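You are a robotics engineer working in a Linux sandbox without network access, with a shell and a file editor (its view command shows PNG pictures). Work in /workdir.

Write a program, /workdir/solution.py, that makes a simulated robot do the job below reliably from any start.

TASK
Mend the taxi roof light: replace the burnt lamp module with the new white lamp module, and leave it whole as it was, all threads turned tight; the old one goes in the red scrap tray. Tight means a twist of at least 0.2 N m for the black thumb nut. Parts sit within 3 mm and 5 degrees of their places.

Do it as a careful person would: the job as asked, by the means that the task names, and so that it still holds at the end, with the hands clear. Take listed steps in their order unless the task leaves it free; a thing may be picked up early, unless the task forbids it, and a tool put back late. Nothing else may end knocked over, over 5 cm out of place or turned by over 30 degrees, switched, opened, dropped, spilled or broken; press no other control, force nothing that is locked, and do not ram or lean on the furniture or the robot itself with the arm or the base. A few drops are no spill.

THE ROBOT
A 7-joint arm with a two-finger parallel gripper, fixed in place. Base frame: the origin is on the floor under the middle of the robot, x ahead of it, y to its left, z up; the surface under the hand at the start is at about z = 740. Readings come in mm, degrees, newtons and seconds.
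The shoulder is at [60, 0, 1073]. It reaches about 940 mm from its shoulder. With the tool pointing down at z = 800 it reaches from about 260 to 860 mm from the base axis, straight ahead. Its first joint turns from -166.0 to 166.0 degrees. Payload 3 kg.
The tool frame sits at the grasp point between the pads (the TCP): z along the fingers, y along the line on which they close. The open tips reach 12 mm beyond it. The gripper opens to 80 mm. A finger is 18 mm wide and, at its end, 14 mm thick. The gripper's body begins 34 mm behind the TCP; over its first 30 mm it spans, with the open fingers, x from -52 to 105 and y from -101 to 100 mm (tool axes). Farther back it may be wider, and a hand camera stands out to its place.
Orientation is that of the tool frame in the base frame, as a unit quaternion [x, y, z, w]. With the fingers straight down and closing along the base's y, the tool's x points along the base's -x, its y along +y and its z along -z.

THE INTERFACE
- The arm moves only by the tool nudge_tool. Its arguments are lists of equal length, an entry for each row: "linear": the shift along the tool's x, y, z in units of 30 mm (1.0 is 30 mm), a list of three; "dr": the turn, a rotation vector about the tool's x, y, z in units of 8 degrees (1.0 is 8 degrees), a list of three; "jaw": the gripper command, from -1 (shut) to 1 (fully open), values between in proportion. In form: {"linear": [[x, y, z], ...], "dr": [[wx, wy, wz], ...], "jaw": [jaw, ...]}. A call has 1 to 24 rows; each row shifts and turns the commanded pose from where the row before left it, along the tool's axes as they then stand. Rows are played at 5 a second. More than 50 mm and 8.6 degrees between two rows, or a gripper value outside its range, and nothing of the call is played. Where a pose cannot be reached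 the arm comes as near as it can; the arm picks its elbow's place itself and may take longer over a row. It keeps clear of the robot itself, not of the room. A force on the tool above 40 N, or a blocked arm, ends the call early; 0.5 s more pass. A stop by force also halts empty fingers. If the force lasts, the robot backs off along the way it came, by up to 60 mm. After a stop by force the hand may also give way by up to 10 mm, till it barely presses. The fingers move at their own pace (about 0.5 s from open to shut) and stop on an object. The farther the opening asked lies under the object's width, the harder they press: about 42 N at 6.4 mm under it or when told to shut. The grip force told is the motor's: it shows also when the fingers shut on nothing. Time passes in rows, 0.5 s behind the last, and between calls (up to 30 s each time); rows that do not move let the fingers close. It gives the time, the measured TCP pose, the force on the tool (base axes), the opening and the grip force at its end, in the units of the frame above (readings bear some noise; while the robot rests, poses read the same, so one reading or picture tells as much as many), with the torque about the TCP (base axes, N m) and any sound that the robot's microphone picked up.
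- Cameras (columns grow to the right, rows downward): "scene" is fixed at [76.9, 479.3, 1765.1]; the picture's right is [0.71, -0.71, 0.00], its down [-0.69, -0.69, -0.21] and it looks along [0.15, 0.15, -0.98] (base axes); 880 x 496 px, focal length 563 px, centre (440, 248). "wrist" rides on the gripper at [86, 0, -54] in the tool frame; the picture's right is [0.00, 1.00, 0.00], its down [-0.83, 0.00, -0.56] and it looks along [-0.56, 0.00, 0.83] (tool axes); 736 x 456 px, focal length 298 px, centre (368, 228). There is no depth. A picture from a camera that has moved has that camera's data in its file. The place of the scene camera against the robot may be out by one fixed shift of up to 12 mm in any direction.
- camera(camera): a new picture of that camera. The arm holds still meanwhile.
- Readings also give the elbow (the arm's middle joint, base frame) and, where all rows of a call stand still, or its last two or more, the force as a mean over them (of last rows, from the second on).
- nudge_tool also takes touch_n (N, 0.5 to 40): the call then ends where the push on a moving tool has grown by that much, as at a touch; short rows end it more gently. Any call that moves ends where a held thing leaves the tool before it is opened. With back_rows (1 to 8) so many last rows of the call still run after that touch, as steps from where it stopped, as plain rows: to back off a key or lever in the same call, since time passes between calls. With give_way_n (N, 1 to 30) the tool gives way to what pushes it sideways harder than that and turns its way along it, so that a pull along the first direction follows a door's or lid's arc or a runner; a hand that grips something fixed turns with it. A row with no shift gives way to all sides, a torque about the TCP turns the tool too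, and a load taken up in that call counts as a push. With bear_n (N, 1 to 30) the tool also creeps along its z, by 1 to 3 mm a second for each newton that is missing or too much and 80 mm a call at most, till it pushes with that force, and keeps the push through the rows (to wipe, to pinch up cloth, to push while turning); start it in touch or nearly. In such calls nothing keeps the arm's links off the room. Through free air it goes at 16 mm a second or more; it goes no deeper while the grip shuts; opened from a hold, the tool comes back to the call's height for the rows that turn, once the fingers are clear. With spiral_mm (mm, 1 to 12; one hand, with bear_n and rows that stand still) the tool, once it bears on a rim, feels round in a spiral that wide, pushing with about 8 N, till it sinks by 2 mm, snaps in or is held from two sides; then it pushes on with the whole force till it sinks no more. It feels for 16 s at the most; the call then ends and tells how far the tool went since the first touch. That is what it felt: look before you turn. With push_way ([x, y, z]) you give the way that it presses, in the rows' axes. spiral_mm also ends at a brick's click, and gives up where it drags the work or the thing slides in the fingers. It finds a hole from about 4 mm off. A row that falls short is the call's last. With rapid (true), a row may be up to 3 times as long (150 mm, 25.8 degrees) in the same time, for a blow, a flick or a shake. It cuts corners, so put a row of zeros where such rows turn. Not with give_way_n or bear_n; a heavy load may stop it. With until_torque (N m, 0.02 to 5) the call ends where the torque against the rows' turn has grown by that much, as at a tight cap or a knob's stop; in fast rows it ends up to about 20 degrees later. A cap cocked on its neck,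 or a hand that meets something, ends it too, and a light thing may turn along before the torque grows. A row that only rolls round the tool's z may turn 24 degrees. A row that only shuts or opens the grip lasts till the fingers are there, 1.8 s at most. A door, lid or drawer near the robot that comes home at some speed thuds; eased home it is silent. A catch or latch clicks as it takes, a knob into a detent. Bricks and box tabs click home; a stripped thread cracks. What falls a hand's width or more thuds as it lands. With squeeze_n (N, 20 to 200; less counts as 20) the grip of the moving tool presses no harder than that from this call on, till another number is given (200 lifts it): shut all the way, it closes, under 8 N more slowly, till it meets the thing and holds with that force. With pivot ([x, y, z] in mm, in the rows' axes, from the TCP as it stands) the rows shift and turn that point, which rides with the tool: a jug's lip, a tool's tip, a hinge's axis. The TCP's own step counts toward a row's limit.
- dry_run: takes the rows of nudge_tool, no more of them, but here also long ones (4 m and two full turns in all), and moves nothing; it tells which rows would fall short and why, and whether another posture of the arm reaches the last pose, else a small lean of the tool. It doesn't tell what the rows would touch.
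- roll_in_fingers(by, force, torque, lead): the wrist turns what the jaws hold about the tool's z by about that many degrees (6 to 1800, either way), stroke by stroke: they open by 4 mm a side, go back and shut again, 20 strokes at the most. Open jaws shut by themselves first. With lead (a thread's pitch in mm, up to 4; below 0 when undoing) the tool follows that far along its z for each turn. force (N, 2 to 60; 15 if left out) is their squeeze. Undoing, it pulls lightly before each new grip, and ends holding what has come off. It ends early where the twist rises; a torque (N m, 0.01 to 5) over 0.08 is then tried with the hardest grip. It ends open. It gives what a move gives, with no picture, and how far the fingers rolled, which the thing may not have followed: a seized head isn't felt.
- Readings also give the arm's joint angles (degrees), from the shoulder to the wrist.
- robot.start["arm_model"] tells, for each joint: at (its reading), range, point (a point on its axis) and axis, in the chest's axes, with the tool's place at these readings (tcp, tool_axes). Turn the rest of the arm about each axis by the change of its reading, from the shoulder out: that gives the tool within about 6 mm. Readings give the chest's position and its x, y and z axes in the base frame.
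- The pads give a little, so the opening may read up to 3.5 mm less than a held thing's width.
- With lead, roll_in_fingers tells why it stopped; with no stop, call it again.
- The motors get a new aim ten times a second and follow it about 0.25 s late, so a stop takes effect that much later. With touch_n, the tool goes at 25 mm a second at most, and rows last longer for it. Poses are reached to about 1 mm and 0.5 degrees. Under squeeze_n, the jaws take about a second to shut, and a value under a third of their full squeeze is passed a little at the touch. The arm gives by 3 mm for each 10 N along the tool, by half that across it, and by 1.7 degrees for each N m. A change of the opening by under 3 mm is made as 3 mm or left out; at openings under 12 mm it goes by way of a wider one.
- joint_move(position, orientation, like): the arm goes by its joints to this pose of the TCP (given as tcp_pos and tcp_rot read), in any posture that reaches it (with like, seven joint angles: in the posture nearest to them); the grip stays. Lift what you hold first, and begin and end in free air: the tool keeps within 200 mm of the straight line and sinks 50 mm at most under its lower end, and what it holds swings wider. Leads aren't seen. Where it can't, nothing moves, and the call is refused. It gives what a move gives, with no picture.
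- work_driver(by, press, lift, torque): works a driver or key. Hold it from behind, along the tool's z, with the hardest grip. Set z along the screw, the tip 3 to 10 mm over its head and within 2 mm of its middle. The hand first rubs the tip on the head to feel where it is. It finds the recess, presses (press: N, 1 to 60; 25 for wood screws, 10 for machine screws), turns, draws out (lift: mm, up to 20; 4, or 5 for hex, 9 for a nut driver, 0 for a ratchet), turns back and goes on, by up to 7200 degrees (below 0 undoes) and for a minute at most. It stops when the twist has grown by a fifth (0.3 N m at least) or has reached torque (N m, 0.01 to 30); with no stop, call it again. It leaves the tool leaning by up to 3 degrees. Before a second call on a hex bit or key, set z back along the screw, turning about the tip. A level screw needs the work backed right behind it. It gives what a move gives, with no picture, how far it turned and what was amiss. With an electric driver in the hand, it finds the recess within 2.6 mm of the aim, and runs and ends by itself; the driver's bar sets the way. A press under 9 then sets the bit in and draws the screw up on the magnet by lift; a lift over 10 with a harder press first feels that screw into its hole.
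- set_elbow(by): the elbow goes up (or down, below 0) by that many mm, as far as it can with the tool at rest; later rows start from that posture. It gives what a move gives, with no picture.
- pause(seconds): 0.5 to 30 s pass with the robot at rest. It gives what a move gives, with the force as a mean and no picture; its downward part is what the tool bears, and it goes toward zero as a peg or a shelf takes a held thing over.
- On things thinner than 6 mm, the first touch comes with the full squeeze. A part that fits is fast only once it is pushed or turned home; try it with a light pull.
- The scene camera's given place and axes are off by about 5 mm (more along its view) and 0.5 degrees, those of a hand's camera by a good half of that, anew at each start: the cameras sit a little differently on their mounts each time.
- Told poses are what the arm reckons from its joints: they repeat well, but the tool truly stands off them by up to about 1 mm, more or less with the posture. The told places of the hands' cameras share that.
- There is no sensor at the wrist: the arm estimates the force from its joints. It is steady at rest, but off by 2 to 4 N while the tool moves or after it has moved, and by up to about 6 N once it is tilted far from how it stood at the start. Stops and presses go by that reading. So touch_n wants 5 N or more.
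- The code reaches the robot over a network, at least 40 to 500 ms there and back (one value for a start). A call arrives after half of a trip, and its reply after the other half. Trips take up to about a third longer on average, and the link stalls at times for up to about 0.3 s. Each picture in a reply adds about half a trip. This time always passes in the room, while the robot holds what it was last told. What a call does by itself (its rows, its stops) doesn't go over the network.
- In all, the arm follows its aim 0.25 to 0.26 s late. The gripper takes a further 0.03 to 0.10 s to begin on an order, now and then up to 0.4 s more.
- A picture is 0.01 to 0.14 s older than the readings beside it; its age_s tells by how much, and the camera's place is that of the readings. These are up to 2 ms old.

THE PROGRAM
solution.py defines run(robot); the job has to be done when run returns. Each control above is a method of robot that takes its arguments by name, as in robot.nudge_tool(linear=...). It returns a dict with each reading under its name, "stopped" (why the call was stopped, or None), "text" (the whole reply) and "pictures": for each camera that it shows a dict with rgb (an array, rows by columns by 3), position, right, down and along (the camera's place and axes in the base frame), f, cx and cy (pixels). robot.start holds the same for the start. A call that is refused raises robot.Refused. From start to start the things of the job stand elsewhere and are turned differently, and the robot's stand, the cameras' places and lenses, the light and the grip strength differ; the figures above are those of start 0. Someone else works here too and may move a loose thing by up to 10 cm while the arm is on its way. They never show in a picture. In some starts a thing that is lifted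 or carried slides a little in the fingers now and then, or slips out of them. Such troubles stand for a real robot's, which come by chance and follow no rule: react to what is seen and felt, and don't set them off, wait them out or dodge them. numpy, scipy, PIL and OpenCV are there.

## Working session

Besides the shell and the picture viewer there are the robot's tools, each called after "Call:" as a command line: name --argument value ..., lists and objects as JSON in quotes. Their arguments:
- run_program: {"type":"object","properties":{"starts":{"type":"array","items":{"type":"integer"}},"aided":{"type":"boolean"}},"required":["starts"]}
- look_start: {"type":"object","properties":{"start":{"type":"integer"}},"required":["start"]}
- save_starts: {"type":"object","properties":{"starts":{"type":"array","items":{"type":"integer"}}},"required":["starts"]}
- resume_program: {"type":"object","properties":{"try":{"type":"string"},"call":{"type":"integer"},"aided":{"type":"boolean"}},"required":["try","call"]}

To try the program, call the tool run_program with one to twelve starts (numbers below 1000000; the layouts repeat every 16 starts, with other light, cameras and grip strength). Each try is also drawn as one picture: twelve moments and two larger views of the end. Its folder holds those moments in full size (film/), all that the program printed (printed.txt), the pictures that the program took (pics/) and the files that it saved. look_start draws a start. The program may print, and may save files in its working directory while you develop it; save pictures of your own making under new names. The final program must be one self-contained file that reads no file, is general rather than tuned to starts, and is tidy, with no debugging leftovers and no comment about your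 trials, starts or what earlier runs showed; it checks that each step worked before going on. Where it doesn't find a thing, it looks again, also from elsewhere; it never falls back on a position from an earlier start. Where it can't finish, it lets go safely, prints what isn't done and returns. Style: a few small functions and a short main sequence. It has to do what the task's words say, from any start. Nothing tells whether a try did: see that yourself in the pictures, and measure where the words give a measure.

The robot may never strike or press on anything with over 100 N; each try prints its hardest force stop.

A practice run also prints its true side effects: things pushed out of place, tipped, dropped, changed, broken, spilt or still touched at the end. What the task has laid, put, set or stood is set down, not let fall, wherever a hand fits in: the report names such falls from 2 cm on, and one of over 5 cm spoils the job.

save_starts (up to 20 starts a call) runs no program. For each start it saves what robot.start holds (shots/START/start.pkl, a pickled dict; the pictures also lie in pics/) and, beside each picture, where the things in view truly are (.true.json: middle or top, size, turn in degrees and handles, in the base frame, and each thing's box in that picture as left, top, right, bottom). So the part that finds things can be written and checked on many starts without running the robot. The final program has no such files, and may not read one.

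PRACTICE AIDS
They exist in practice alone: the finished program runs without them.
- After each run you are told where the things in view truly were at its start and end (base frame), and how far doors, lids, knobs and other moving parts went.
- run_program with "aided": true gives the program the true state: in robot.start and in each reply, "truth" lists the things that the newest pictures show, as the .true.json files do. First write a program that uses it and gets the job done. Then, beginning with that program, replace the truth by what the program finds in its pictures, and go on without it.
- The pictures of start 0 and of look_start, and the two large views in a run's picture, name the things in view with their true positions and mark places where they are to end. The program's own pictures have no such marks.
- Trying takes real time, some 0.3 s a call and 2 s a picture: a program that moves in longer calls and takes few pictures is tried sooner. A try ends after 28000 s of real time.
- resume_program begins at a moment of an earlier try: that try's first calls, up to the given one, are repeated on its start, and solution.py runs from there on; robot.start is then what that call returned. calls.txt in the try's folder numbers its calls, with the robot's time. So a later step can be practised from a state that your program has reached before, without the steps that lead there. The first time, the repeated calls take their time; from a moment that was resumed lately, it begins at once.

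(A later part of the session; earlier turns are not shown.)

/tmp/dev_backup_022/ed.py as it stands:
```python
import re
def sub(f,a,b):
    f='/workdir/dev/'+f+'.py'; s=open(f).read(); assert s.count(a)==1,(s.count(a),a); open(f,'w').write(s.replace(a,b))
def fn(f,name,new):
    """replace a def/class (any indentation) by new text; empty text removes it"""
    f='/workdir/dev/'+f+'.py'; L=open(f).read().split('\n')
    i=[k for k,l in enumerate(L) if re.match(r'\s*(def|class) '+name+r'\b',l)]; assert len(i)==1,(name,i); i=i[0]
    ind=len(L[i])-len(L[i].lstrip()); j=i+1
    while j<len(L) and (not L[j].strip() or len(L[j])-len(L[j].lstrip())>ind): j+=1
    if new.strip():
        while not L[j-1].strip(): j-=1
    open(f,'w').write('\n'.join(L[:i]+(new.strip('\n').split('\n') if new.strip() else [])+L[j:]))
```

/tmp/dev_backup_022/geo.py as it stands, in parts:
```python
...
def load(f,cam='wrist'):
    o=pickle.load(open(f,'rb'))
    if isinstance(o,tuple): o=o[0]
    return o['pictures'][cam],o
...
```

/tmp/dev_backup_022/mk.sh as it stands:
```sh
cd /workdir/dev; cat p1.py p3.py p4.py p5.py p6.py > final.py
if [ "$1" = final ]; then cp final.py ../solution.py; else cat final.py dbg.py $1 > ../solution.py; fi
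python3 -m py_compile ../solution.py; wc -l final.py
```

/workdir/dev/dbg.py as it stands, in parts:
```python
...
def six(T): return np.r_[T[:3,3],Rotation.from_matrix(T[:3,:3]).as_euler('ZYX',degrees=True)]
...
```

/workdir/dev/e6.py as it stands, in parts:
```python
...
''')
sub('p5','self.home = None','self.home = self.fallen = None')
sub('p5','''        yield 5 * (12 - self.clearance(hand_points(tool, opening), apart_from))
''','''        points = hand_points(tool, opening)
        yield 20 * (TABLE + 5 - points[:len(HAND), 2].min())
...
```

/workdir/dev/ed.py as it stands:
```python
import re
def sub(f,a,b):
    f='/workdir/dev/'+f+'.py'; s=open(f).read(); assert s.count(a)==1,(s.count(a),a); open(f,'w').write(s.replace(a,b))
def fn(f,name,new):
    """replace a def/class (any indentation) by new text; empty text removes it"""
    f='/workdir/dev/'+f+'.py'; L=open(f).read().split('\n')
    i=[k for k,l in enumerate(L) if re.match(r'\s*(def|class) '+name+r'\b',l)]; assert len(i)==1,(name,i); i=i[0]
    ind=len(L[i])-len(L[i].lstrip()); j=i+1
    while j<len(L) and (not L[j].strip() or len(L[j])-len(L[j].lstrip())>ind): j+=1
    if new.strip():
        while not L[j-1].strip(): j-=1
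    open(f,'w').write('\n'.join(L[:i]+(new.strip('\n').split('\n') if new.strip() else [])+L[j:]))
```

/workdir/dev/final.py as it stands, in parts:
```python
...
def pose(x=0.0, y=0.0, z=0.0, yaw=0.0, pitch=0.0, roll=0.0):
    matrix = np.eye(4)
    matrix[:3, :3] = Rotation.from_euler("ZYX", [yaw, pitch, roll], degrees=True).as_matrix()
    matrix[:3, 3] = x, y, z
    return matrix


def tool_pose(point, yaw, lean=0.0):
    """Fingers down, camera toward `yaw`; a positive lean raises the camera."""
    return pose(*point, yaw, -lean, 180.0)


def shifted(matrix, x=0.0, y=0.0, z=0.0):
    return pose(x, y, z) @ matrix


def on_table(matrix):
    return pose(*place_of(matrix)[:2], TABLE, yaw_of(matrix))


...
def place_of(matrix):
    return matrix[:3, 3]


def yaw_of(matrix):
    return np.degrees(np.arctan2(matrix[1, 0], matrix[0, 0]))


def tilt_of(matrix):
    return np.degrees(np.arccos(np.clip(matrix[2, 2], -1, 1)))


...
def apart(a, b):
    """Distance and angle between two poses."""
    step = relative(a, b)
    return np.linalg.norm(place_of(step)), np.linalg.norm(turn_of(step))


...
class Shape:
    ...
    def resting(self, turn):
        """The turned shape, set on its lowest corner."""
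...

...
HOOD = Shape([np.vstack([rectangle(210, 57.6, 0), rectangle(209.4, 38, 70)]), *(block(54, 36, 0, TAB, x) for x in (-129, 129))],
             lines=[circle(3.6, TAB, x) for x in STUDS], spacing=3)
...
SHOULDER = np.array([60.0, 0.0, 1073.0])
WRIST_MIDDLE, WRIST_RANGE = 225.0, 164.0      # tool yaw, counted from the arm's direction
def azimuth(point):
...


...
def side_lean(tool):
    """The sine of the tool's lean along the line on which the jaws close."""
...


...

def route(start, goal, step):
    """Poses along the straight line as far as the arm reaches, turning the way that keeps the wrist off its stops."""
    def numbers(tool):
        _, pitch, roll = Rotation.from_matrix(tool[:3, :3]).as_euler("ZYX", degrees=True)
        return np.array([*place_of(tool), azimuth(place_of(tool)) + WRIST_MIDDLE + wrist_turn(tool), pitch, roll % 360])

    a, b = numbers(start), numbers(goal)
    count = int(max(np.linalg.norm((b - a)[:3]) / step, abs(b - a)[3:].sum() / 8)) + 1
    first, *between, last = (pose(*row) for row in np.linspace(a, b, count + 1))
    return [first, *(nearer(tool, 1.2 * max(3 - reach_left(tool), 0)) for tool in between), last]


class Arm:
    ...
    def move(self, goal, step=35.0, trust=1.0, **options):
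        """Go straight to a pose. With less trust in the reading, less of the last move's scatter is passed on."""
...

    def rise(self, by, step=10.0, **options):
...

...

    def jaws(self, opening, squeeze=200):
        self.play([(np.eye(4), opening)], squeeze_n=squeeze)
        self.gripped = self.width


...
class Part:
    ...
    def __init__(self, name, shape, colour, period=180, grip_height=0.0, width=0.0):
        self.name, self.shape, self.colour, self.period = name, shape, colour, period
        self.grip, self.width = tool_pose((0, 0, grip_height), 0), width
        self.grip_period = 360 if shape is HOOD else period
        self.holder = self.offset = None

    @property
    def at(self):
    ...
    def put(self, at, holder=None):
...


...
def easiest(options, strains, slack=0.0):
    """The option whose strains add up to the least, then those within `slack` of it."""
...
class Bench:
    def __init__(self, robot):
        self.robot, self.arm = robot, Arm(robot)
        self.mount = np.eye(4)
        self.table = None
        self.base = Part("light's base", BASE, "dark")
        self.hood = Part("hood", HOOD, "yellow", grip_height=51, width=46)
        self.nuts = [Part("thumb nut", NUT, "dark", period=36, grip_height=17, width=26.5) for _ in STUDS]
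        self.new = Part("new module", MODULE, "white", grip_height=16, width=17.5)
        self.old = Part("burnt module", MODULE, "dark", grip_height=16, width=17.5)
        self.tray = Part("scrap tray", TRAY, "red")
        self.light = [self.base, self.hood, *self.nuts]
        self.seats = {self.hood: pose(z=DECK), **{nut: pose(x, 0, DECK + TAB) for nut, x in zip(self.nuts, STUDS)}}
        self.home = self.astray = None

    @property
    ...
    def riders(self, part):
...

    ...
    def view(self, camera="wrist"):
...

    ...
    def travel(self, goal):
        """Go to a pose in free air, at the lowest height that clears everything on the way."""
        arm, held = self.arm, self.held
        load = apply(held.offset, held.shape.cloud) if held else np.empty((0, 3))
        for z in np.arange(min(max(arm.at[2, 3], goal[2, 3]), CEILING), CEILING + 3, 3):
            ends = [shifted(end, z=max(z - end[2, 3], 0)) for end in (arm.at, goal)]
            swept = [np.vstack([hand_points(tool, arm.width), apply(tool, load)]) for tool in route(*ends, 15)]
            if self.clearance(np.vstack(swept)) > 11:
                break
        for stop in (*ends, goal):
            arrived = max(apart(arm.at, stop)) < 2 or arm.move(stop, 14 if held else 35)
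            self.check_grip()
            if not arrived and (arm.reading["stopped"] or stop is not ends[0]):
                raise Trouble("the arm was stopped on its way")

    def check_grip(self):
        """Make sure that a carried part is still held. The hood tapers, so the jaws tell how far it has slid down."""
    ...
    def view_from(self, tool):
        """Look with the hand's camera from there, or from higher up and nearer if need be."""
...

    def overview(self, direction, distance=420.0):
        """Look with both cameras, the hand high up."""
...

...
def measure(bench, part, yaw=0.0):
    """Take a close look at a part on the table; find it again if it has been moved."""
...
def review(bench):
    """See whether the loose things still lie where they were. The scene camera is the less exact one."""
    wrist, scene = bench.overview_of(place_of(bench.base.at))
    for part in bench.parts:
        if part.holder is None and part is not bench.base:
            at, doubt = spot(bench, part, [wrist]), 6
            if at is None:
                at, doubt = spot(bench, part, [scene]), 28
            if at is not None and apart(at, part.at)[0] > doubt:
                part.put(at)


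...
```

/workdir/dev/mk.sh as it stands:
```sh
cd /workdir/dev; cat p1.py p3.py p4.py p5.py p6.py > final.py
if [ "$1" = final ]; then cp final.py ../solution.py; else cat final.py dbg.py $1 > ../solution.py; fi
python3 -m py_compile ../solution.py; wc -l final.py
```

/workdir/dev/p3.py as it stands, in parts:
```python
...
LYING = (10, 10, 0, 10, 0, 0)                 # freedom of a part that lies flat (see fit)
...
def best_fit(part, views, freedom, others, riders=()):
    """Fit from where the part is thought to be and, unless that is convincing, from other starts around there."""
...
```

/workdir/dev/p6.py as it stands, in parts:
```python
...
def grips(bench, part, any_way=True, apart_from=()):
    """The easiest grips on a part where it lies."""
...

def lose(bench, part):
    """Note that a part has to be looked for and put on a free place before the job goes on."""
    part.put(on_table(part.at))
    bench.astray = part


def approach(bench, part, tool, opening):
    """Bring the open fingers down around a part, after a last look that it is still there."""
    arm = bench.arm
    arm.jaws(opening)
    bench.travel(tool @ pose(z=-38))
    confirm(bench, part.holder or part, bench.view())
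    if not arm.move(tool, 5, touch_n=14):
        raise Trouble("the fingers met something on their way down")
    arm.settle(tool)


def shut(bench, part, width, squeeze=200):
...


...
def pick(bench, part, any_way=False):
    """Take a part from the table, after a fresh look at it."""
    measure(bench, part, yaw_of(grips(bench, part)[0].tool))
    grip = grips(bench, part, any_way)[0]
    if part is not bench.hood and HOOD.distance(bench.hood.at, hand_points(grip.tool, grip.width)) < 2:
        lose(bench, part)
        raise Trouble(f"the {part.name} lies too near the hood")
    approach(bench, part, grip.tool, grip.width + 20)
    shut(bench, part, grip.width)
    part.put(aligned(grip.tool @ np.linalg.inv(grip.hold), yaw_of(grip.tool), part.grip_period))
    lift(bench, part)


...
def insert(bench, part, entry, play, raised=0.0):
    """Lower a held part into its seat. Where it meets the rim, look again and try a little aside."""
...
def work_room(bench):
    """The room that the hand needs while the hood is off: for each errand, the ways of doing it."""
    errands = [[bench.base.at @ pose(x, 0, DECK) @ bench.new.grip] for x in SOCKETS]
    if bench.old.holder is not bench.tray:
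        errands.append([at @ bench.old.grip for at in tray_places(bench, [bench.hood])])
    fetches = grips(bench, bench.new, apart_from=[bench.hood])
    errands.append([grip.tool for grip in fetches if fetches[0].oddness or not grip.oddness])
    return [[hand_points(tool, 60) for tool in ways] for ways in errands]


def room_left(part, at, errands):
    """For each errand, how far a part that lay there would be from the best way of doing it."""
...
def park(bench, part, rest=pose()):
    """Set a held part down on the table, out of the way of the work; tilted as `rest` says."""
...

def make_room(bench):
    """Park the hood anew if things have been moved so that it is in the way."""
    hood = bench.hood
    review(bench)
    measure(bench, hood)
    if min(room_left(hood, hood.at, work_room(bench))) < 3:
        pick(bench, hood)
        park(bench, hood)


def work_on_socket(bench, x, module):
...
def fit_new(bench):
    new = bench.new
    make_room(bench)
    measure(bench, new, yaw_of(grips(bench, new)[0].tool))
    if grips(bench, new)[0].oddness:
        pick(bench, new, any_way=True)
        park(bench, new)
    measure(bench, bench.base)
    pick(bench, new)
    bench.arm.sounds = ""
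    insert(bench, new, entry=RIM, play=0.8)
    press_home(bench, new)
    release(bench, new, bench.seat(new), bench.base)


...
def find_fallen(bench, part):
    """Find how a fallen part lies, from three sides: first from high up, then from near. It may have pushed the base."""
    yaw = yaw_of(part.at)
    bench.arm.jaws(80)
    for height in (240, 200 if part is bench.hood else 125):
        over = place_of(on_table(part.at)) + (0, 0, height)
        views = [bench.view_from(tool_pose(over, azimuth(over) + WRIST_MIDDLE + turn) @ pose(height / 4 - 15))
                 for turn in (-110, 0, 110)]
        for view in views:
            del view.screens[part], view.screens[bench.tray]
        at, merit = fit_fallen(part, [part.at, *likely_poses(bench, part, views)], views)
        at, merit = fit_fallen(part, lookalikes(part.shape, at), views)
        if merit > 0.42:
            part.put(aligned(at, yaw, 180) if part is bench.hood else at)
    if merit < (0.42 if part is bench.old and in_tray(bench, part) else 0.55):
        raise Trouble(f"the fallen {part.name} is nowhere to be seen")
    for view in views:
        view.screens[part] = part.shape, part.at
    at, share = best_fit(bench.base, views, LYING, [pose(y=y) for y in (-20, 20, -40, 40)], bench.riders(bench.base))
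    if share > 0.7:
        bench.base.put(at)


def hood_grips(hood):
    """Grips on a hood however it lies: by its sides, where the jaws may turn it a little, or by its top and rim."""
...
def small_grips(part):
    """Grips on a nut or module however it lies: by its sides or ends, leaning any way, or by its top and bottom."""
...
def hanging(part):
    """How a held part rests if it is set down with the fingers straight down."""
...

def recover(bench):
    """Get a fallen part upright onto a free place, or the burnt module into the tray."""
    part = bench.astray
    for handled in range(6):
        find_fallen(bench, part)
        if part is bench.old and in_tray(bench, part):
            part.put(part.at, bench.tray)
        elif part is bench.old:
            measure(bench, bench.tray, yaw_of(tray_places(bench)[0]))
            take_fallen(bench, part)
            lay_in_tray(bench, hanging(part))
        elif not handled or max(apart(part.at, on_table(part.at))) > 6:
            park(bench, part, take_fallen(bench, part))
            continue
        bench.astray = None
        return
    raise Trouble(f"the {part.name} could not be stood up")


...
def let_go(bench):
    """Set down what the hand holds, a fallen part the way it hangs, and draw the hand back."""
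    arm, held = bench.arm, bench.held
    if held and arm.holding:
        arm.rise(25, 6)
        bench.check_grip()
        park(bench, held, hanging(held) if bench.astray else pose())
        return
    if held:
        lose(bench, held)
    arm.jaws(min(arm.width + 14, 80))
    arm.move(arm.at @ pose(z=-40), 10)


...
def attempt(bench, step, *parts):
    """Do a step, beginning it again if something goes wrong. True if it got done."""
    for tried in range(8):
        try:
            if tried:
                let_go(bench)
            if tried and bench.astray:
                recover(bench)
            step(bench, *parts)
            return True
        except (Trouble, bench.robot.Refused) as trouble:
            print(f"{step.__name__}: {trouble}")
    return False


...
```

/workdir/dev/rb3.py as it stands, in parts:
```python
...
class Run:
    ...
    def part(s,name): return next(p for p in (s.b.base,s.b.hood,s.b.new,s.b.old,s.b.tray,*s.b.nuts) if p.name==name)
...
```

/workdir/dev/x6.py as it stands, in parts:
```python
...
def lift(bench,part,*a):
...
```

View /workdir/runs/024_start43/film/11_3778s.png

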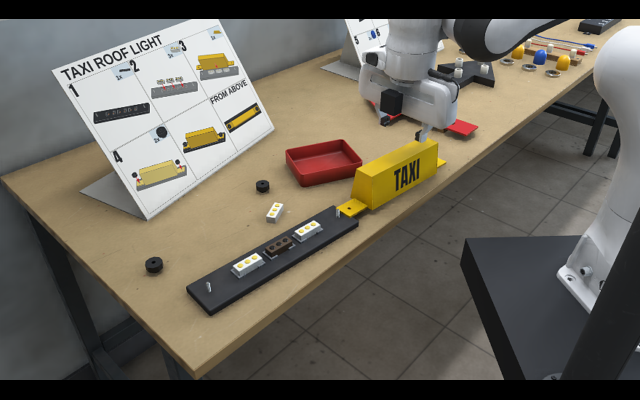

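```bash
cd /workdir; python3 - <<'E'
import pickle
s=pickle.load(open('shots/1/start.pkl','rb'))
print([k for k in s]); 
m=s['arm_model']; print(m if not isinstance(m,dict) else {k:v for k,v in m.items()})
print(s['joint angles'] if 'joint angles' in s else None)
E
cat dev/mkres.py dev/res.py; sed -n 140,174p runs/024_start37/log.txt | sed -e 's/the force on the tool changed.*got"/touch/' | cut -c1-200
```

```text
['stopped', 'text', 'clock', 'tcp_pos', 'tcp_rot', 'ft_force', 'wrist_torque', 'gripper_width', 'grip_force', 'joint angles', 'elbow', 'chest position', 'chest axes', 'pictures', 'arm_model']
{'at': [54.48, -4.98, 0.58, 121.5, 0.04, 63.51, 55.0], 'range': [[-164.0, 164.0], [-99.0, 99.0], [-164.0, 164.0], [6.0, 174.0], [-164.0, 164.0], [-33.0, 179.0], [-209.0, 119.0]], 'point': [[60.0, 0.0, 0.0], [60.0, 0.0, 0.0], [44.1, -22.3, 314.8], [91.1, 45.1, 322.0], [309.1, 356.9, 224.3], [309.1, 356.9, 224.3], [359.5, 428.9, 117.2]], 'axis': [[0.0, 0.0, 1.0], [-0.8139, 0.581, 0.0], [-0.0504, -0.0706, 0.9962], [-0.8197, 0.5727, -0.0009], [0.5128, 0.7332, -0.4466], [-0.8196, 0.573, -0.0002], [-0.0002, -0.0007, -1.0]], 'slides': [False, False, False, False, False, False, False], 'tcp': [359.5, 428.8, 17.2], 'tool_axes': [[-1.0, -0.0006, 0.0002], [-0.0006, 1.0, -0.0007], [-0.0002, -0.0007, -1.0]]}
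[54.5, -5.0, 0.6, 121.5, 0.0, 63.5, 55.0]
# usage: run start call -> res.py with the bench's state
r,s,c=map(int,sys.argv[1:4]); R=Run(r,s); k=min(k for k in R.V if k>=c and R.V[k]['kind']=='wrist'); v=R.view(k); b=R.b
M=relative(v.told,v.camera)
st={n:(p.at.tolist() if p.offset is not None else None) for n,p in dict(base=b.base,hood=b.hood,n0=b.nuts[0],n1=b.nuts[1],new=b.new,old=b.old,tray=b.tray).items()}
open('res.py','w').write(f'''
def _state(robot):
    b=Bench(robot); b.mount=np.array({M.tolist()}); st={st!r}
    for n,p in dict(base=b.base,hood=b.hood,n0=b.nuts[0],n1=b.nuts[1],new=b.new,old=b.old,tray=b.tray).items():
        if st[n]: p.put(np.array(st[n]))
    b.arm.jaws(80); b.arm.rise(100,30); b.home=b.base.at
    sc=b.view('scene'); mid=sc.at_height(sc.centre,TABLE)
    views=[v for t in (20,-25) for v in b.overview(azimuth(mid)+t)]+b.overview_of(place_of(b.base.at))
    b.table=Table(views[::2],views[1:4:2],b.parts); return b
''')

def _state(robot):
    b=Bench(robot); b.mount=np.array([[0.9999764163105537, -0.0056798088214888775, -0.0038609059110461226, -0.7354927283302125], [0.005682008393859667, 0.9999837010317068, 0.0005589736510062507, 1.3487756174106234], [0.003857668118789103, -0.0005808981681395546, 0.9999923904480491, -6.547275839310189], [0.0, 0.0, 0.0, 1.0]]); st={'base': [[0.09720515390753197, 0.9952643659117978, 0.0, 203.24870469419744], [-0.9952643659117979, 0.09720515390753195, 0.0, 613.5657204605338], [0.0, 0.0, 0.9999999999999999, 740.0], [0.0, 0.0, 0.0, 1.0]], 'hood': [[0.10460248270417903, -0.14045111668558202, 0.9845464968369422, 246.09082667359522], [-0.9945139620007003, -0.015317795934274462, 0.10347629928338956, 615.3539479239453], [0.0005477205415095449, -0.9899691151493004, -0.14128287600668182, 768.3298480680402], [0.0, 0.0, 0.0,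 1.0]], 'n0': [[0.3947549986570657, 0.9187864229706816, 0.0, 45.0], [-0.9187864229706816, 0.3947549986570657, 0.0, 750.0], [0.0, 0.0, 1.0, 740.0], [0.0, 0.0, 0.0, 1.0]], 'n1': [[0.3944343996427155, 0.9189241015331412, 0.0, 285.0], [-0.9189241015331412, 0.3944343996427155, 0.0, 420.0], [0.0, 0.0, 1.0, 740.0], [0.0, 0.0, 0.0, 1.0]], 'new': [[0.992141347280009, -0.12512212840824088, 0.0, 0.8113181857608288], [0.12512212840824088, 0.9921413472800089, 0.0, 807.0920961680569], [0.0, 0.0, 0.9999999999999998, 740.0], [0.0, 0.0, 0.0, 1.0]], 'old': None, 'tray': [[-0.8017340521804626, -0.5976809429572734, 0.0, 489.45009961277407], [0.5976809429572734, -0.8017340521804626, 0.0, 562.044573285239], [0.0, 0.0, 0.9999999999999999, 740.0], [0.0, 0.0, 0.0, 1.0]]}
    for n,p in dict(base=b.base,hood=b.hood,n0=b.nuts[0],n1=b.nuts[1],new=b.new,old=b.old,tray=b.tray).items():
        if st[n]: p.put(np.array(st[n]))
    b.arm.jaws(80); b.arm.rise(100,30); b.home=b.base.at
    sc=b.view('scene'); mid=sc.at_height(sc.centre,TABLE)
    views=[v for t in (20,-25) for v in b.overview(azimuth(mid)+t)]+b.overview_of(place_of(b.base.at))
    b.table=Table(views[::2],views[1:4:2],b.parts); return b
 279  736.0     fit scrap tray 0.73 d [ 4.89 -8.85  0.    0.69  0.    0.  ] v [279] truth-est [ 1.3  0.7 -0.5] -0.0 tilt 0
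 279  736.0     fit scrap tray 0.68 d [10.95 -0.68  0.    0.66  0.    0.  ] v [279] truth-est [-0.7  1.7 -0.5] -0.0 tilt 0
 279  736.0     fit scrap tray 0.72 d [4.94 9.66 0.   0.63 0.   0.  ] v [279] truth-est [-0.8  1.7 -0.5] 0.0 tilt 0
 279  736.0     fit scrap tray 0.22 d [-1.11  2.08  0.   -5.19  0.    0.  ] v [279] truth-est [-10.2  -0.   -0.5] 5.8 tilt 0
 279  736.0     fit scrap tray 0.61 d [-3.18 -0.58  0.    0.65  0.    0.  ] v [279] truth-est [-5.2 -7.1 -0.5] -0.0 tilt 0
 279  736.0   measure light's base
 284  743.8     fit light's base 0.97 d [-0.1  -0.    0.    0.01  0.    0.  ] v [282, 284] truth-est [-0.9  0.6  9. ] -0.1 tilt 0
 288  748.2   confirm light's base
 288  748.2    fit light's base 0.97 d [ 0.46 -0.34  0.67  0.04  0.    0.  ] v [288] truth-est [-1.1  1.1  8.3] -0.2 tilt 0
 294  755.5   shut burnt module 17.50
 295  756.6    = shut  [332.0, 603.5, 769.7] F [0.1, -3.5, -0.3] w 17.1 38.6 cpu0
 295  756.6   lift burnt module
 296  758.3      * nudge_tool {'heard': 'pop'} [332.3, 603.3, 795.2] F [-0.9, -1.5, 0.3] w 17.1
 296  758.3    = lift  [332.3, 603.3, 795.2] F [-0.9, -1.5, 0.3] w 17.1 39.6 cpu0
 297  759.3   DROP burnt module [ 382.43  503.63  804.25  -61.46   -0.11 -179.81] rel [ 93.51 -61.32  64.25 -31.58]
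 298  763.0    after drop w 0.0 [-1.3, -2.1, 0.1]
 298  763.0   !! scrap_burnt Trouble('the burnt module slipped out of the fingers') w 0.0
 298  763.0  let_go
 300  765.6  recover
 300  765.6   find_fallen burnt module
 316  804.1     fit light's base 0.94 d [0.07 0.56 0.   0.04 0.   0.  ] v [312, 314, 316] truth-est [-0.2  0.2  9. ] -0.2 tilt 0
 316  804.1    FALLEN burnt module [380. 512. 748.] tilt 1 truth (array([-1., -0., -1.]), 0)
 316  804.1   measure scrap tray -116.95
 319  817.3     fit scrap tray 0.69 d [ 0.3  -0.11  0.    0.1   0.    0.  ] v [319] truth-est [ 1.   0.5 -0.5] -0.1 tilt 0
 319  817.3     fit scrap tray 0.29 d [-5.    4.71  0.   -1.    0.    0.  ] v [319] truth-est [14.3 -7.  -0.5] 0.9 tilt 0
 319  817.3     fit scrap tray 0.28 d [ 6.89 -5.44  0.   -0.85  0.    0.  ] v [319] truth-est [ 5.3 -2.3 -0.5] 0.8 tilt 0
 319  817.3     fit scrap tray 0.69 d [12.31 -0.2   0.    0.1   0.    0.  ] v [319] truth-est [ 1.   0.5 -0.5] -0.1 tilt 0
 319  817.3     fit scrap tray 0.76 d [6.27 8.15 0.   0.04 0.   0.  ] v [319] truth-est [-0.8  1.5 -0.5] -0.1 tilt 0
 319  817.3     fit scrap tray 0.76 d [-5.73  8.15  0.    0.04  0.    0.  ] v [319] truth-est [-0.8  1.5 -0.5] -0.1 tilt 0
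 319  817.3     fit scrap tray 0.56 d [-1.49 -0.17  0.   -0.41  0.    0.  ] v [319] truth-est [-3.6 -8.6 -0.5] 0.4 tilt 0
 319  817.3   take_fallen burnt module
 323  824.3    confirm burnt module
 323  824.3     fit burnt module 0.97 d [-0.07  0.32  0.38 -0.19  0.    0.  ] v [323] truth-est [-0.4  0.  -1. ] 0.7 tilt 0
 324  827.1      * nudge_tool {'stopped': "stopped in row 8: touch} [378.3, 512.7, 766.3] F [-2.0, -1.9, 3.3] w 58.0
 324  827.1    !! take_fallen Trouble('the fingers met something on their way down') w 58.0
```

```bash
cd /workdir; python3 - <<'E'
from PIL import Image
import glob
ims=[Image.open(sorted(glob.glob(f'runs/024_start{s}/film/*'))[k]).convert('RGB') for s,k in((37,-1),(46,-1),(34,-1),(38,-1))]
w,h=ims[0].size; o=Image.new('RGB',(2*w,2*h))
for i,m in enumerate(ims): o.paste(m,(i%2*w,i//2*h))
o.save('dev/m.png')
E
```

```text
(no output)
```

View /workdir/dev/m.png

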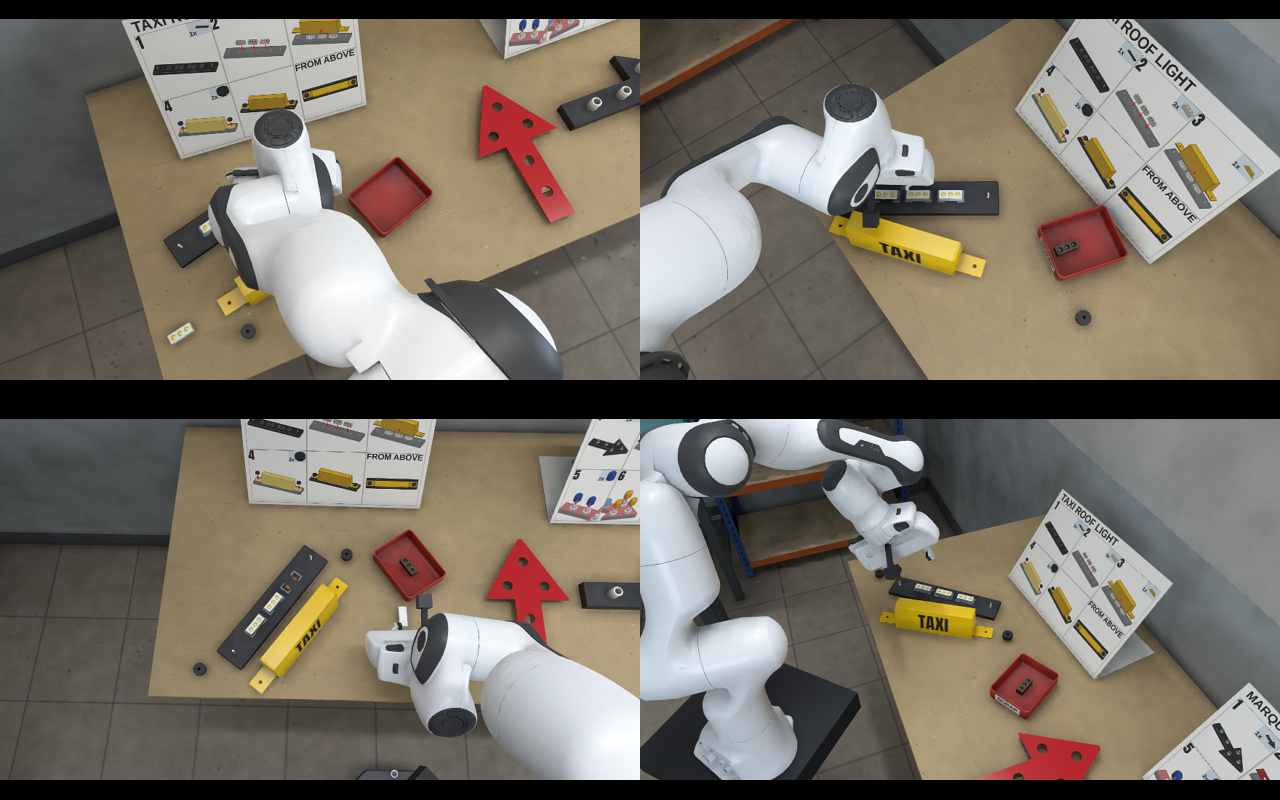

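```bash
cd /workdir; cat > dev/x7.py <<'E'
def _run(robot):
    b=Bench(robot); a=b.arm; J=lambda s:print(s,a.reading['joint angles'],six(a.at),a.reading['stopped'],'reach' in a.reading['text'])
    J('start'); a.jaws(80)
    a.rise(120,35); J('up')
    tool = pose(*SHOULDER, azimuth(place_of(a.at))) @ tool_pose((420, 0, -20), 180)
    a.reading = robot.joint_move(position=place_of(tool).tolist(), orientation=Rotation.from_matrix(tool[:3, :3]).as_quat().tolist(), like=[55,-5,0,120,0,63,55]); J('unwound'); print(a.reading['text'])
E
sh dev/mk.sh x7.py
```

```text
1483 final.py
```

Call:
resume_program --try "024_start38" --call 811 --aided true

```text
start 38: the program crashed; ended at 1983 s after 3 calls; force stops 0; side effects: none; picture: runs/025_start38/film.png
truly, at the start (base frame, mm): roof light base middle [234.0, 590.0, 756.0], turned 5.0 degrees; yellow taxi hood middle [234.0, 590.0, 789.0], turned 5.0 degrees; white lamp module middle [147.0, 758.0, 747.0], turned -75.0 degrees; black thumb nut middle [97.0, 579.0, 767.0], turned 5.0 degrees; black thumb nut middle [372.0, 601.0, 767.0], turned 5.0 degrees; red scrap tray top [527.0, 387.0, 744.0], turned -15.0 degrees
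truly, at the end (base frame, mm): roof light base middle [218.0, 590.0, 756.0], turned 5.0 degrees; yellow taxi hood middle [241.0, 489.0, 775.0], turned 12.0 degrees; white lamp module middle [155.0, 585.0, 762.0], turned 5.0 degrees; white lamp module middle [218.0, 590.0, 762.0], turned 5.0 degrees; white lamp module middle [282.0, 595.0, 762.0], turned 5.0 degrees; black thumb nut middle [-1.0, 600.0, 748.0], turned -3.0 degrees; black thumb nut middle [435.0, 525.0, 748.0], turned 149.0 degrees; burnt lamp module middle [528.0, 390.0, 751.0], turned -105.0 degrees; red scrap tray top [528.0, 387.0, 744.0], turned -15.0 degrees; red scrap tray middle [528.0, 387.0, 757.0], turned -15.0 degrees; roof light leaflet middle [577.0, 691.0, 873.0], turned -40.0 degrees
start [-6.9, 52.3, 61.4, 152.4, -0.2, -25.1, -159.4] [ 245.7   465.4   839.3    12.38    0.16 -132.16] None False
up [-28.9, 37.4, 87.6, 156.7, -0.4, -10.3, -145.1] [ 245.4   465.4   959.5    12.55   -0.01 -132.39] None False
Traceback (most recent call last):
  File "solution.py", line 1544, in run
    try: _run(_R(robot))
         ~~~~^^^^^^^^^^^
  File "solution.py", line 1566, in _run
    a.reading = robot.joint_move(position=place_of(tool).tolist(), orientation=Rotation.from_matrix(tool[:3, :3]).as_quat().tolist(), like=[55,-5,0,120,0,63,55]); J('unwound'); print(a.reading['text'])
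                ~~~~~~~~~~~~~~~~^^^^^^^^^^^^^^^^^^^^^^^^^^^^^^^^^^^^^^^^^^^^^^^^^^^^^^^^^^^^^^^^^^^^^^^^^^^^^^^^^^^^^^^^^^^^^^^^^^^^^^^^^^^^^^^^^^^^^^^^^^^^^^^^^
  File "solution.py", line 1496, in call
    _S['n']+=1; o=getattr(s.r,name)(**kw); _S['clock']=o.get('clock',_S['clock'])
                  ~~~~~~~~~~~~~~~~~^^^^^^
Refused: it found no way there; nothing moved
```

```bash
cd /workdir; cat > dev/x7.py <<'E'
def _run(robot):
    b=Bench(robot); a=b.arm; J=lambda s:print(s,a.reading['joint angles'],a.reading['elbow'],six(a.at).round(),a.reading['stopped'],'out of reach' in a.reading['text'])
    J('start'); a.jaws(80); a.rise(80,35); J('up')
    over=np.array([238,502,980.]); goal=tool_pose(over, azimuth(over) + WRIST_MIDDLE -110) @ pose(45)
    for p in route(a.at,goal,35)[3::3]:
        ok=a.move(p); J('go')
        if not ok: break
    def JM(tool,**k):
        try: a.reading = robot.joint_move(position=place_of(tool).tolist(), orientation=Rotation.from_matrix(tool[:3, :3]).as_quat().tolist(), **k); J('jm'); return True
        except robot.Refused as e: print('refused',k,e)
    for _ in range(2):
        try: a.reading=robot.set_elbow(by=200); J('elbow')
        except robot.Refused as e: print('refused',e)
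    ok=a.move(goal); J('again')
    tool = pose(*SHOULDER, azimuth(place_of(a.at))) @ tool_pose((420, 0, -20), 180)
    JM(tool,like=[70,-5,0,120,0,63,0]) or JM(tool) or JM(shifted(goal,z=80))
    a.move(goal); J('end')
E
sh dev/mk.sh x7.py
```

```text
1483 final.py
```

Call:
resume_program --try "024_start38" --call 811 --aided true

```text
start 38: the program ran to its end; ended at 2000 s after 12 calls; force stops 0; side effects: none; picture: runs/026_start38/film.png
truly, at the start (base frame, mm): roof light base middle [234.0, 590.0, 756.0], turned 5.0 degrees; yellow taxi hood middle [234.0, 590.0, 789.0], turned 5.0 degrees; white lamp module middle [147.0, 758.0, 747.0], turned -75.0 degrees; black thumb nut middle [97.0, 579.0, 767.0], turned 5.0 degrees; black thumb nut middle [372.0, 601.0, 767.0], turned 5.0 degrees; red scrap tray top [527.0, 387.0, 744.0], turned -15.0 degrees
truly, at the end (base frame, mm): roof light base middle [218.0, 590.0, 756.0], turned 5.0 degrees; yellow taxi hood middle [241.0, 489.0, 775.0], turned 12.0 degrees; white lamp module middle [155.0, 585.0, 762.0], turned 5.0 degrees; white lamp module middle [218.0, 590.0, 762.0], turned 5.0 degrees; white lamp module middle [282.0, 595.0, 762.0], turned 5.0 degrees; black thumb nut middle [-1.0, 600.0, 748.0], turned -3.0 degrees; black thumb nut middle [435.0, 525.0, 748.0], turned 149.0 degrees; burnt lamp module middle [528.0, 390.0, 751.0], turned -105.0 degrees; red scrap tray top [528.0, 387.0, 744.0], turned -15.0 degrees; red scrap tray middle [528.0, 387.0, 757.0], turned -15.0 degrees
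start [-6.9, 52.3, 61.4, 152.4, -0.2, -25.1, -159.4] [341.1, 39.0, 1235.0] [ 246.  465.  839.   12.    0. -132.] None False
up [-19.6, 41.0, 77.1, 156.1, 0.1, -16.2, -149.7] [295.9, 1.9, 1299.1] [ 246.  466.  920.   12.    0. -132.] None False
go [-6.5, 27.3, 77.0, 156.5, 22.4, -26.8, -138.7] [230.1, 61.9, 1345.0] [ 241.  470.  926.   -6.    0. -137.] None False
go [18.2, 13.5, 63.6, 152.0, 48.9, -25.6, -130.9] [140.9, 103.9, 1372.1] [ 235.  472.  932.  -25.    0. -142.] None False
go [45.7, 16.7, 44.4, 134.0, 97.8, -32.9, -157.9] [122.2, 145.9, 1359.0] [ 230.  476.  938.  -44.   -0. -146.] None False
go [107.5, 21.9, -26.0, 114.0, 153.3, -32.8, -192.2] [38.0, 189.0, 1338.9] [ 224.  479.  944.  -62.    0. -151.] None False
go [115.6, 24.7, -37.2, 112.5, 163.9, -32.6, -199.2] [22.2, 194.9, 1333.1] [ 224.  477.  943.  -65.    1. -152.] None True
elbow [115.5, 24.7, -37.2, 112.5, 163.8, -32.6, -199.2] [22.2, 194.9, 1333.1] [ 225.  477.  943.  -65.    1. -152.] None True
elbow [115.5, 24.7, -37.2, 112.5, 163.8, -32.6, -199.2] [22.2, 194.9, 1333.1] [ 225.  477.  943.  -65.    1. -152.] None True
again [115.7, 24.8, -37.3, 112.5, 163.8, -32.8, -198.6] [22.0, 195.0, 1331.9] [ 224.  477.  943.  -66.    1. -152.] None True
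jm [57.6, -21.5, 12.8, 143.6, 5.6, 57.5, -4.4] [23.1, -24.9, 1396.0] [ 197.  397. 1053. -109.    0.  180.] None False
end [51.1, 1.5, 24.0, 131.3, -0.8, 47.6, 70.2] [86.9, 86.1, 1387.1] [ 193.  498.  979. -175.   -0. -180.] None False
```

```bash
cd /workdir/dev; rm -rf /tmp/dev_backup_026; mkdir /tmp/dev_backup_026; cp p*.py /tmp/dev_backup_026; cat > /tmp/e1.py <<'E'
import sys; sys.path.insert(0,'/workdir/dev')
from ed import *
sub('p4','''    def jaws(self, opening, squeeze=200):''','''    def unwind(self):
        """Go by the joints to the usual posture, high over the table."""
        tool = high_pose(azimuth(place_of(self.at)))
        self.reading = self.robot.joint_move(position=place_of(tool).tolist(), like=self.robot.start["joint angles"],
                                             orientation=Rotation.from_matrix(tool[:3, :3]).as_quat().tolist())

    def jaws(self, opening, squeeze=200):''')
sub('p4','''def route(start, goal, step):''','''def high_pose(direction, distance=0.0):
    """The hand high up, its camera on the robot's side."""
    return pose(*SHOULDER, direction) @ tool_pose((np.clip(distance, 420, 760), 0, -20), 180)


def route(start, goal, step):''')
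fn('p5','overview','''    def overview(self, direction, distance=0.0):
        """Look with both cameras, the hand high up."""
        return [self.view_from(high_pose(direction, distance)), self.view("scene")]
''')
sub('p5','''        for stop in (*ends, goal):
            arrived = max(apart(arm.at, stop)) < 2 or arm.move(stop, 14 if held else 35)
            self.check_grip()
''','''        care = {"touch_n": 11} if held is self.hood else {}
        for stop in (*ends, goal):
            arrived = max(apart(arm.at, stop)) < 2 or arm.move(stop, 14 if held else 35, **care)
            self.check_grip()
            if not arrived and abs(arm.reading["joint angles"][4]) > 150:
                arm.unwind()
''')
sub('p5','''        self.home = self.astray = None
''','''        self.home = None
        self.astray = []                      # parts that have to be looked for and set right
''')
sub('p5','''        self.holder = self.offset = None
''','''        self.holder = self.offset = None
        self.tried = []                       # since it fell: its tilt at each grip, and the line the jaws closed on
''')
sub('p5','''        if part.holder is None and part is not bench.base:''','''        if part.holder is None and part not in (bench.base, *bench.astray):''')
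fn('p6','lose','''def lose(bench, part):
    """Note that a part has to be looked for and put on a free place before the job goes on."""
    part.put(on_table(part.at))
    if part not in bench.astray:
        bench.astray.append(part)
        part.tried = []


def locate(bench, part):
    """Measure a loose part from where it is to be gripped. One that is not found upright may have been knocked over."""
    try:
        measure(bench, part, yaw_of(grips(bench, part)[0].tool))
    except Trouble:
        lose(bench, part)
        raise
''')
sub('p6','''    measure(bench, part, yaw_of(grips(bench, part)[0].tool))
    grip = grips''','''    locate(bench, part)
    grip = grips''')
sub('p6','''    measure(bench, new, yaw_of(grips(bench, new)[0].tool))
''','''    locate(bench, new)
''')
sub('p6','''    fetches = grips(bench, bench.new, apart_from=[bench.hood])
    errands.append([grip.tool for grip in fetches if fetches[0].oddness or not grip.oddness])
''','''    if bench.old in bench.astray:
        errands.append([grip.tool for grip in fallen_grips(bench, bench.old, [bench.hood])])
    fetches = (fallen_grips if bench.new in bench.astray else grips)(bench, bench.new, apart_from=[bench.hood])
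    errands.append([grip.tool for grip in fetches if fetches[0].oddness or not grip.oddness])
''')
fn('p6','make_room','''def make_room(bench):
    """Park the hood anew if things have been moved so that it is in the way."""
    hood = bench.hood
    review(bench)
    if hood.holder is None and hood not in bench.astray:
        locate(bench, hood)
        if min(room_left(hood, hood.at, work_room(bench))) < 3:
            pick(bench, hood)
            park(bench, hood)
''')
sub('p6','''    at, share = best_fit(bench.base, views, LYING, [pose(y=y) for y in (-20, 20, -40, 40)], bench.riders(bench.base))
''','''    pushes = [pose(x, y, 0, turn) for turn in (0, -12, 12) for x in (0, -30, 30) for y in (0, -20, 20, -40, 40)]
    at, share = best_fit(bench.base, views, LYING, pushes[1:], bench.riders(bench.base))
''')
fn('p6','take_fallen','''def opening_for(part, grip):
    return 80 if part.shape is HOOD else grip.width + 12


def fallen_grips(bench, part, apart_from=()):
    """The easiest grips on a fallen part; rather not like those that have left it lying as it does."""
    def strains(grip):
        yield np.inf if tilt_of(grip.tool) < 130 else grip.oddness + tilt_of(grip.tilted) * (part is not bench.old)
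        yield (180 - tilt_of(grip.tool)) / 15 + (180 - tilt_of(grip.hold)) / 20 + 20 * abs(side_lean(grip.tool))
        yield sum(30 * (grip.hold[:3, 1] @ line) ** 2 for tilt, line in part.tried if abs(tilt - tilt_of(part.at)) < 25)
        yield from bench.strains(grip.tool, opening_for(part, grip), [part, *apart_from], spare_reach=20)

    return easiest(hood_grips(part) if part is bench.hood else small_grips(part), strains, slack=2)


def take_fallen(bench, part):
    """Take a fallen part as it lies, gently at first. Returns how to set it down so that it rocks toward upright."""
    make_room(bench)
    grip = fallen_grips(bench, part)[0]
    part.tried.append((tilt_of(part.at), grip.hold[:3, 1]))
    approach(bench, part, grip.tool, opening_for(part, grip))
    for squeeze in (20, 200):
        shut(bench, part, grip.width, squeeze)
    part.put(grip.tool @ np.linalg.inv(grip.hold))
    lift(bench, part)
    return shifted(part.shape.resting(grip.tilted), z=1.5)
''')
sub('p6','''def recover(bench):''','''def recover(bench, part):''')
sub('p6','''    part = bench.astray
''','')
sub('p6','''        bench.astray = None
''','''        bench.astray.remove(part)
''')
sub('p6','hanging(held) if bench.astray else','hanging(held) if held in bench.astray else')
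sub('p6','''            if tried and bench.astray:
                recover(bench)
''','''            while tried and bench.astray:
                recover(bench, bench.astray[-1])
''')
E
python3 /tmp/e1.py; grep -n astray p*.py x6.py; sh mk.sh
```

```text
p5.py:98:        self.astray = []                      # parts that have to be looked for and set right
p5.py:277:        if part.holder is None and part not in (bench.base, *bench.astray):
p6.py:35:    if part not in bench.astray:
p6.py:36:        bench.astray.append(part)
p6.py:193:    if bench.old in bench.astray:
p6.py:195:    fetches = (fallen_grips if bench.new in bench.astray else grips)(bench, bench.new, apart_from=[bench.hood])
p6.py:421:    if hood.holder is None and hood not in bench.astray:
p6.py:681:        bench.astray.remove(part)
p6.py:694:        park(bench, held, hanging(held) if held in bench.astray else pose())
p6.py:716:            while tried and bench.astray:
p6.py:717:                recover(bench, bench.astray[-1])
x6.py:5:    if _D['want'] and not bench.astray:
1521 final.py
```

```bash
cd /workdir; sh dev/mk.sh; tail -5 solution.py | cut -c1-120; grep -c "injected" solution.py
```

```text
1521 final.py
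    try: _ff(bench,part)
    finally:
        c=apply(part.at,part.shape.middle); ks=list(_V)[-6:]; T=[t for k in ks for t in _V[k]['truth'] if _TN[part.name]
        t=min(T,key=lambda t:np.linalg.norm(t['centre']-c),default=None); _F.append((_S['n'],'fallen '+part.name,g,ks))
        _log(' FALLEN',part.name,c.round(),'tilt',round(tilt_of(part.at)),'truth',t and ((t['centre']-c).round(),t['tilt
0
```

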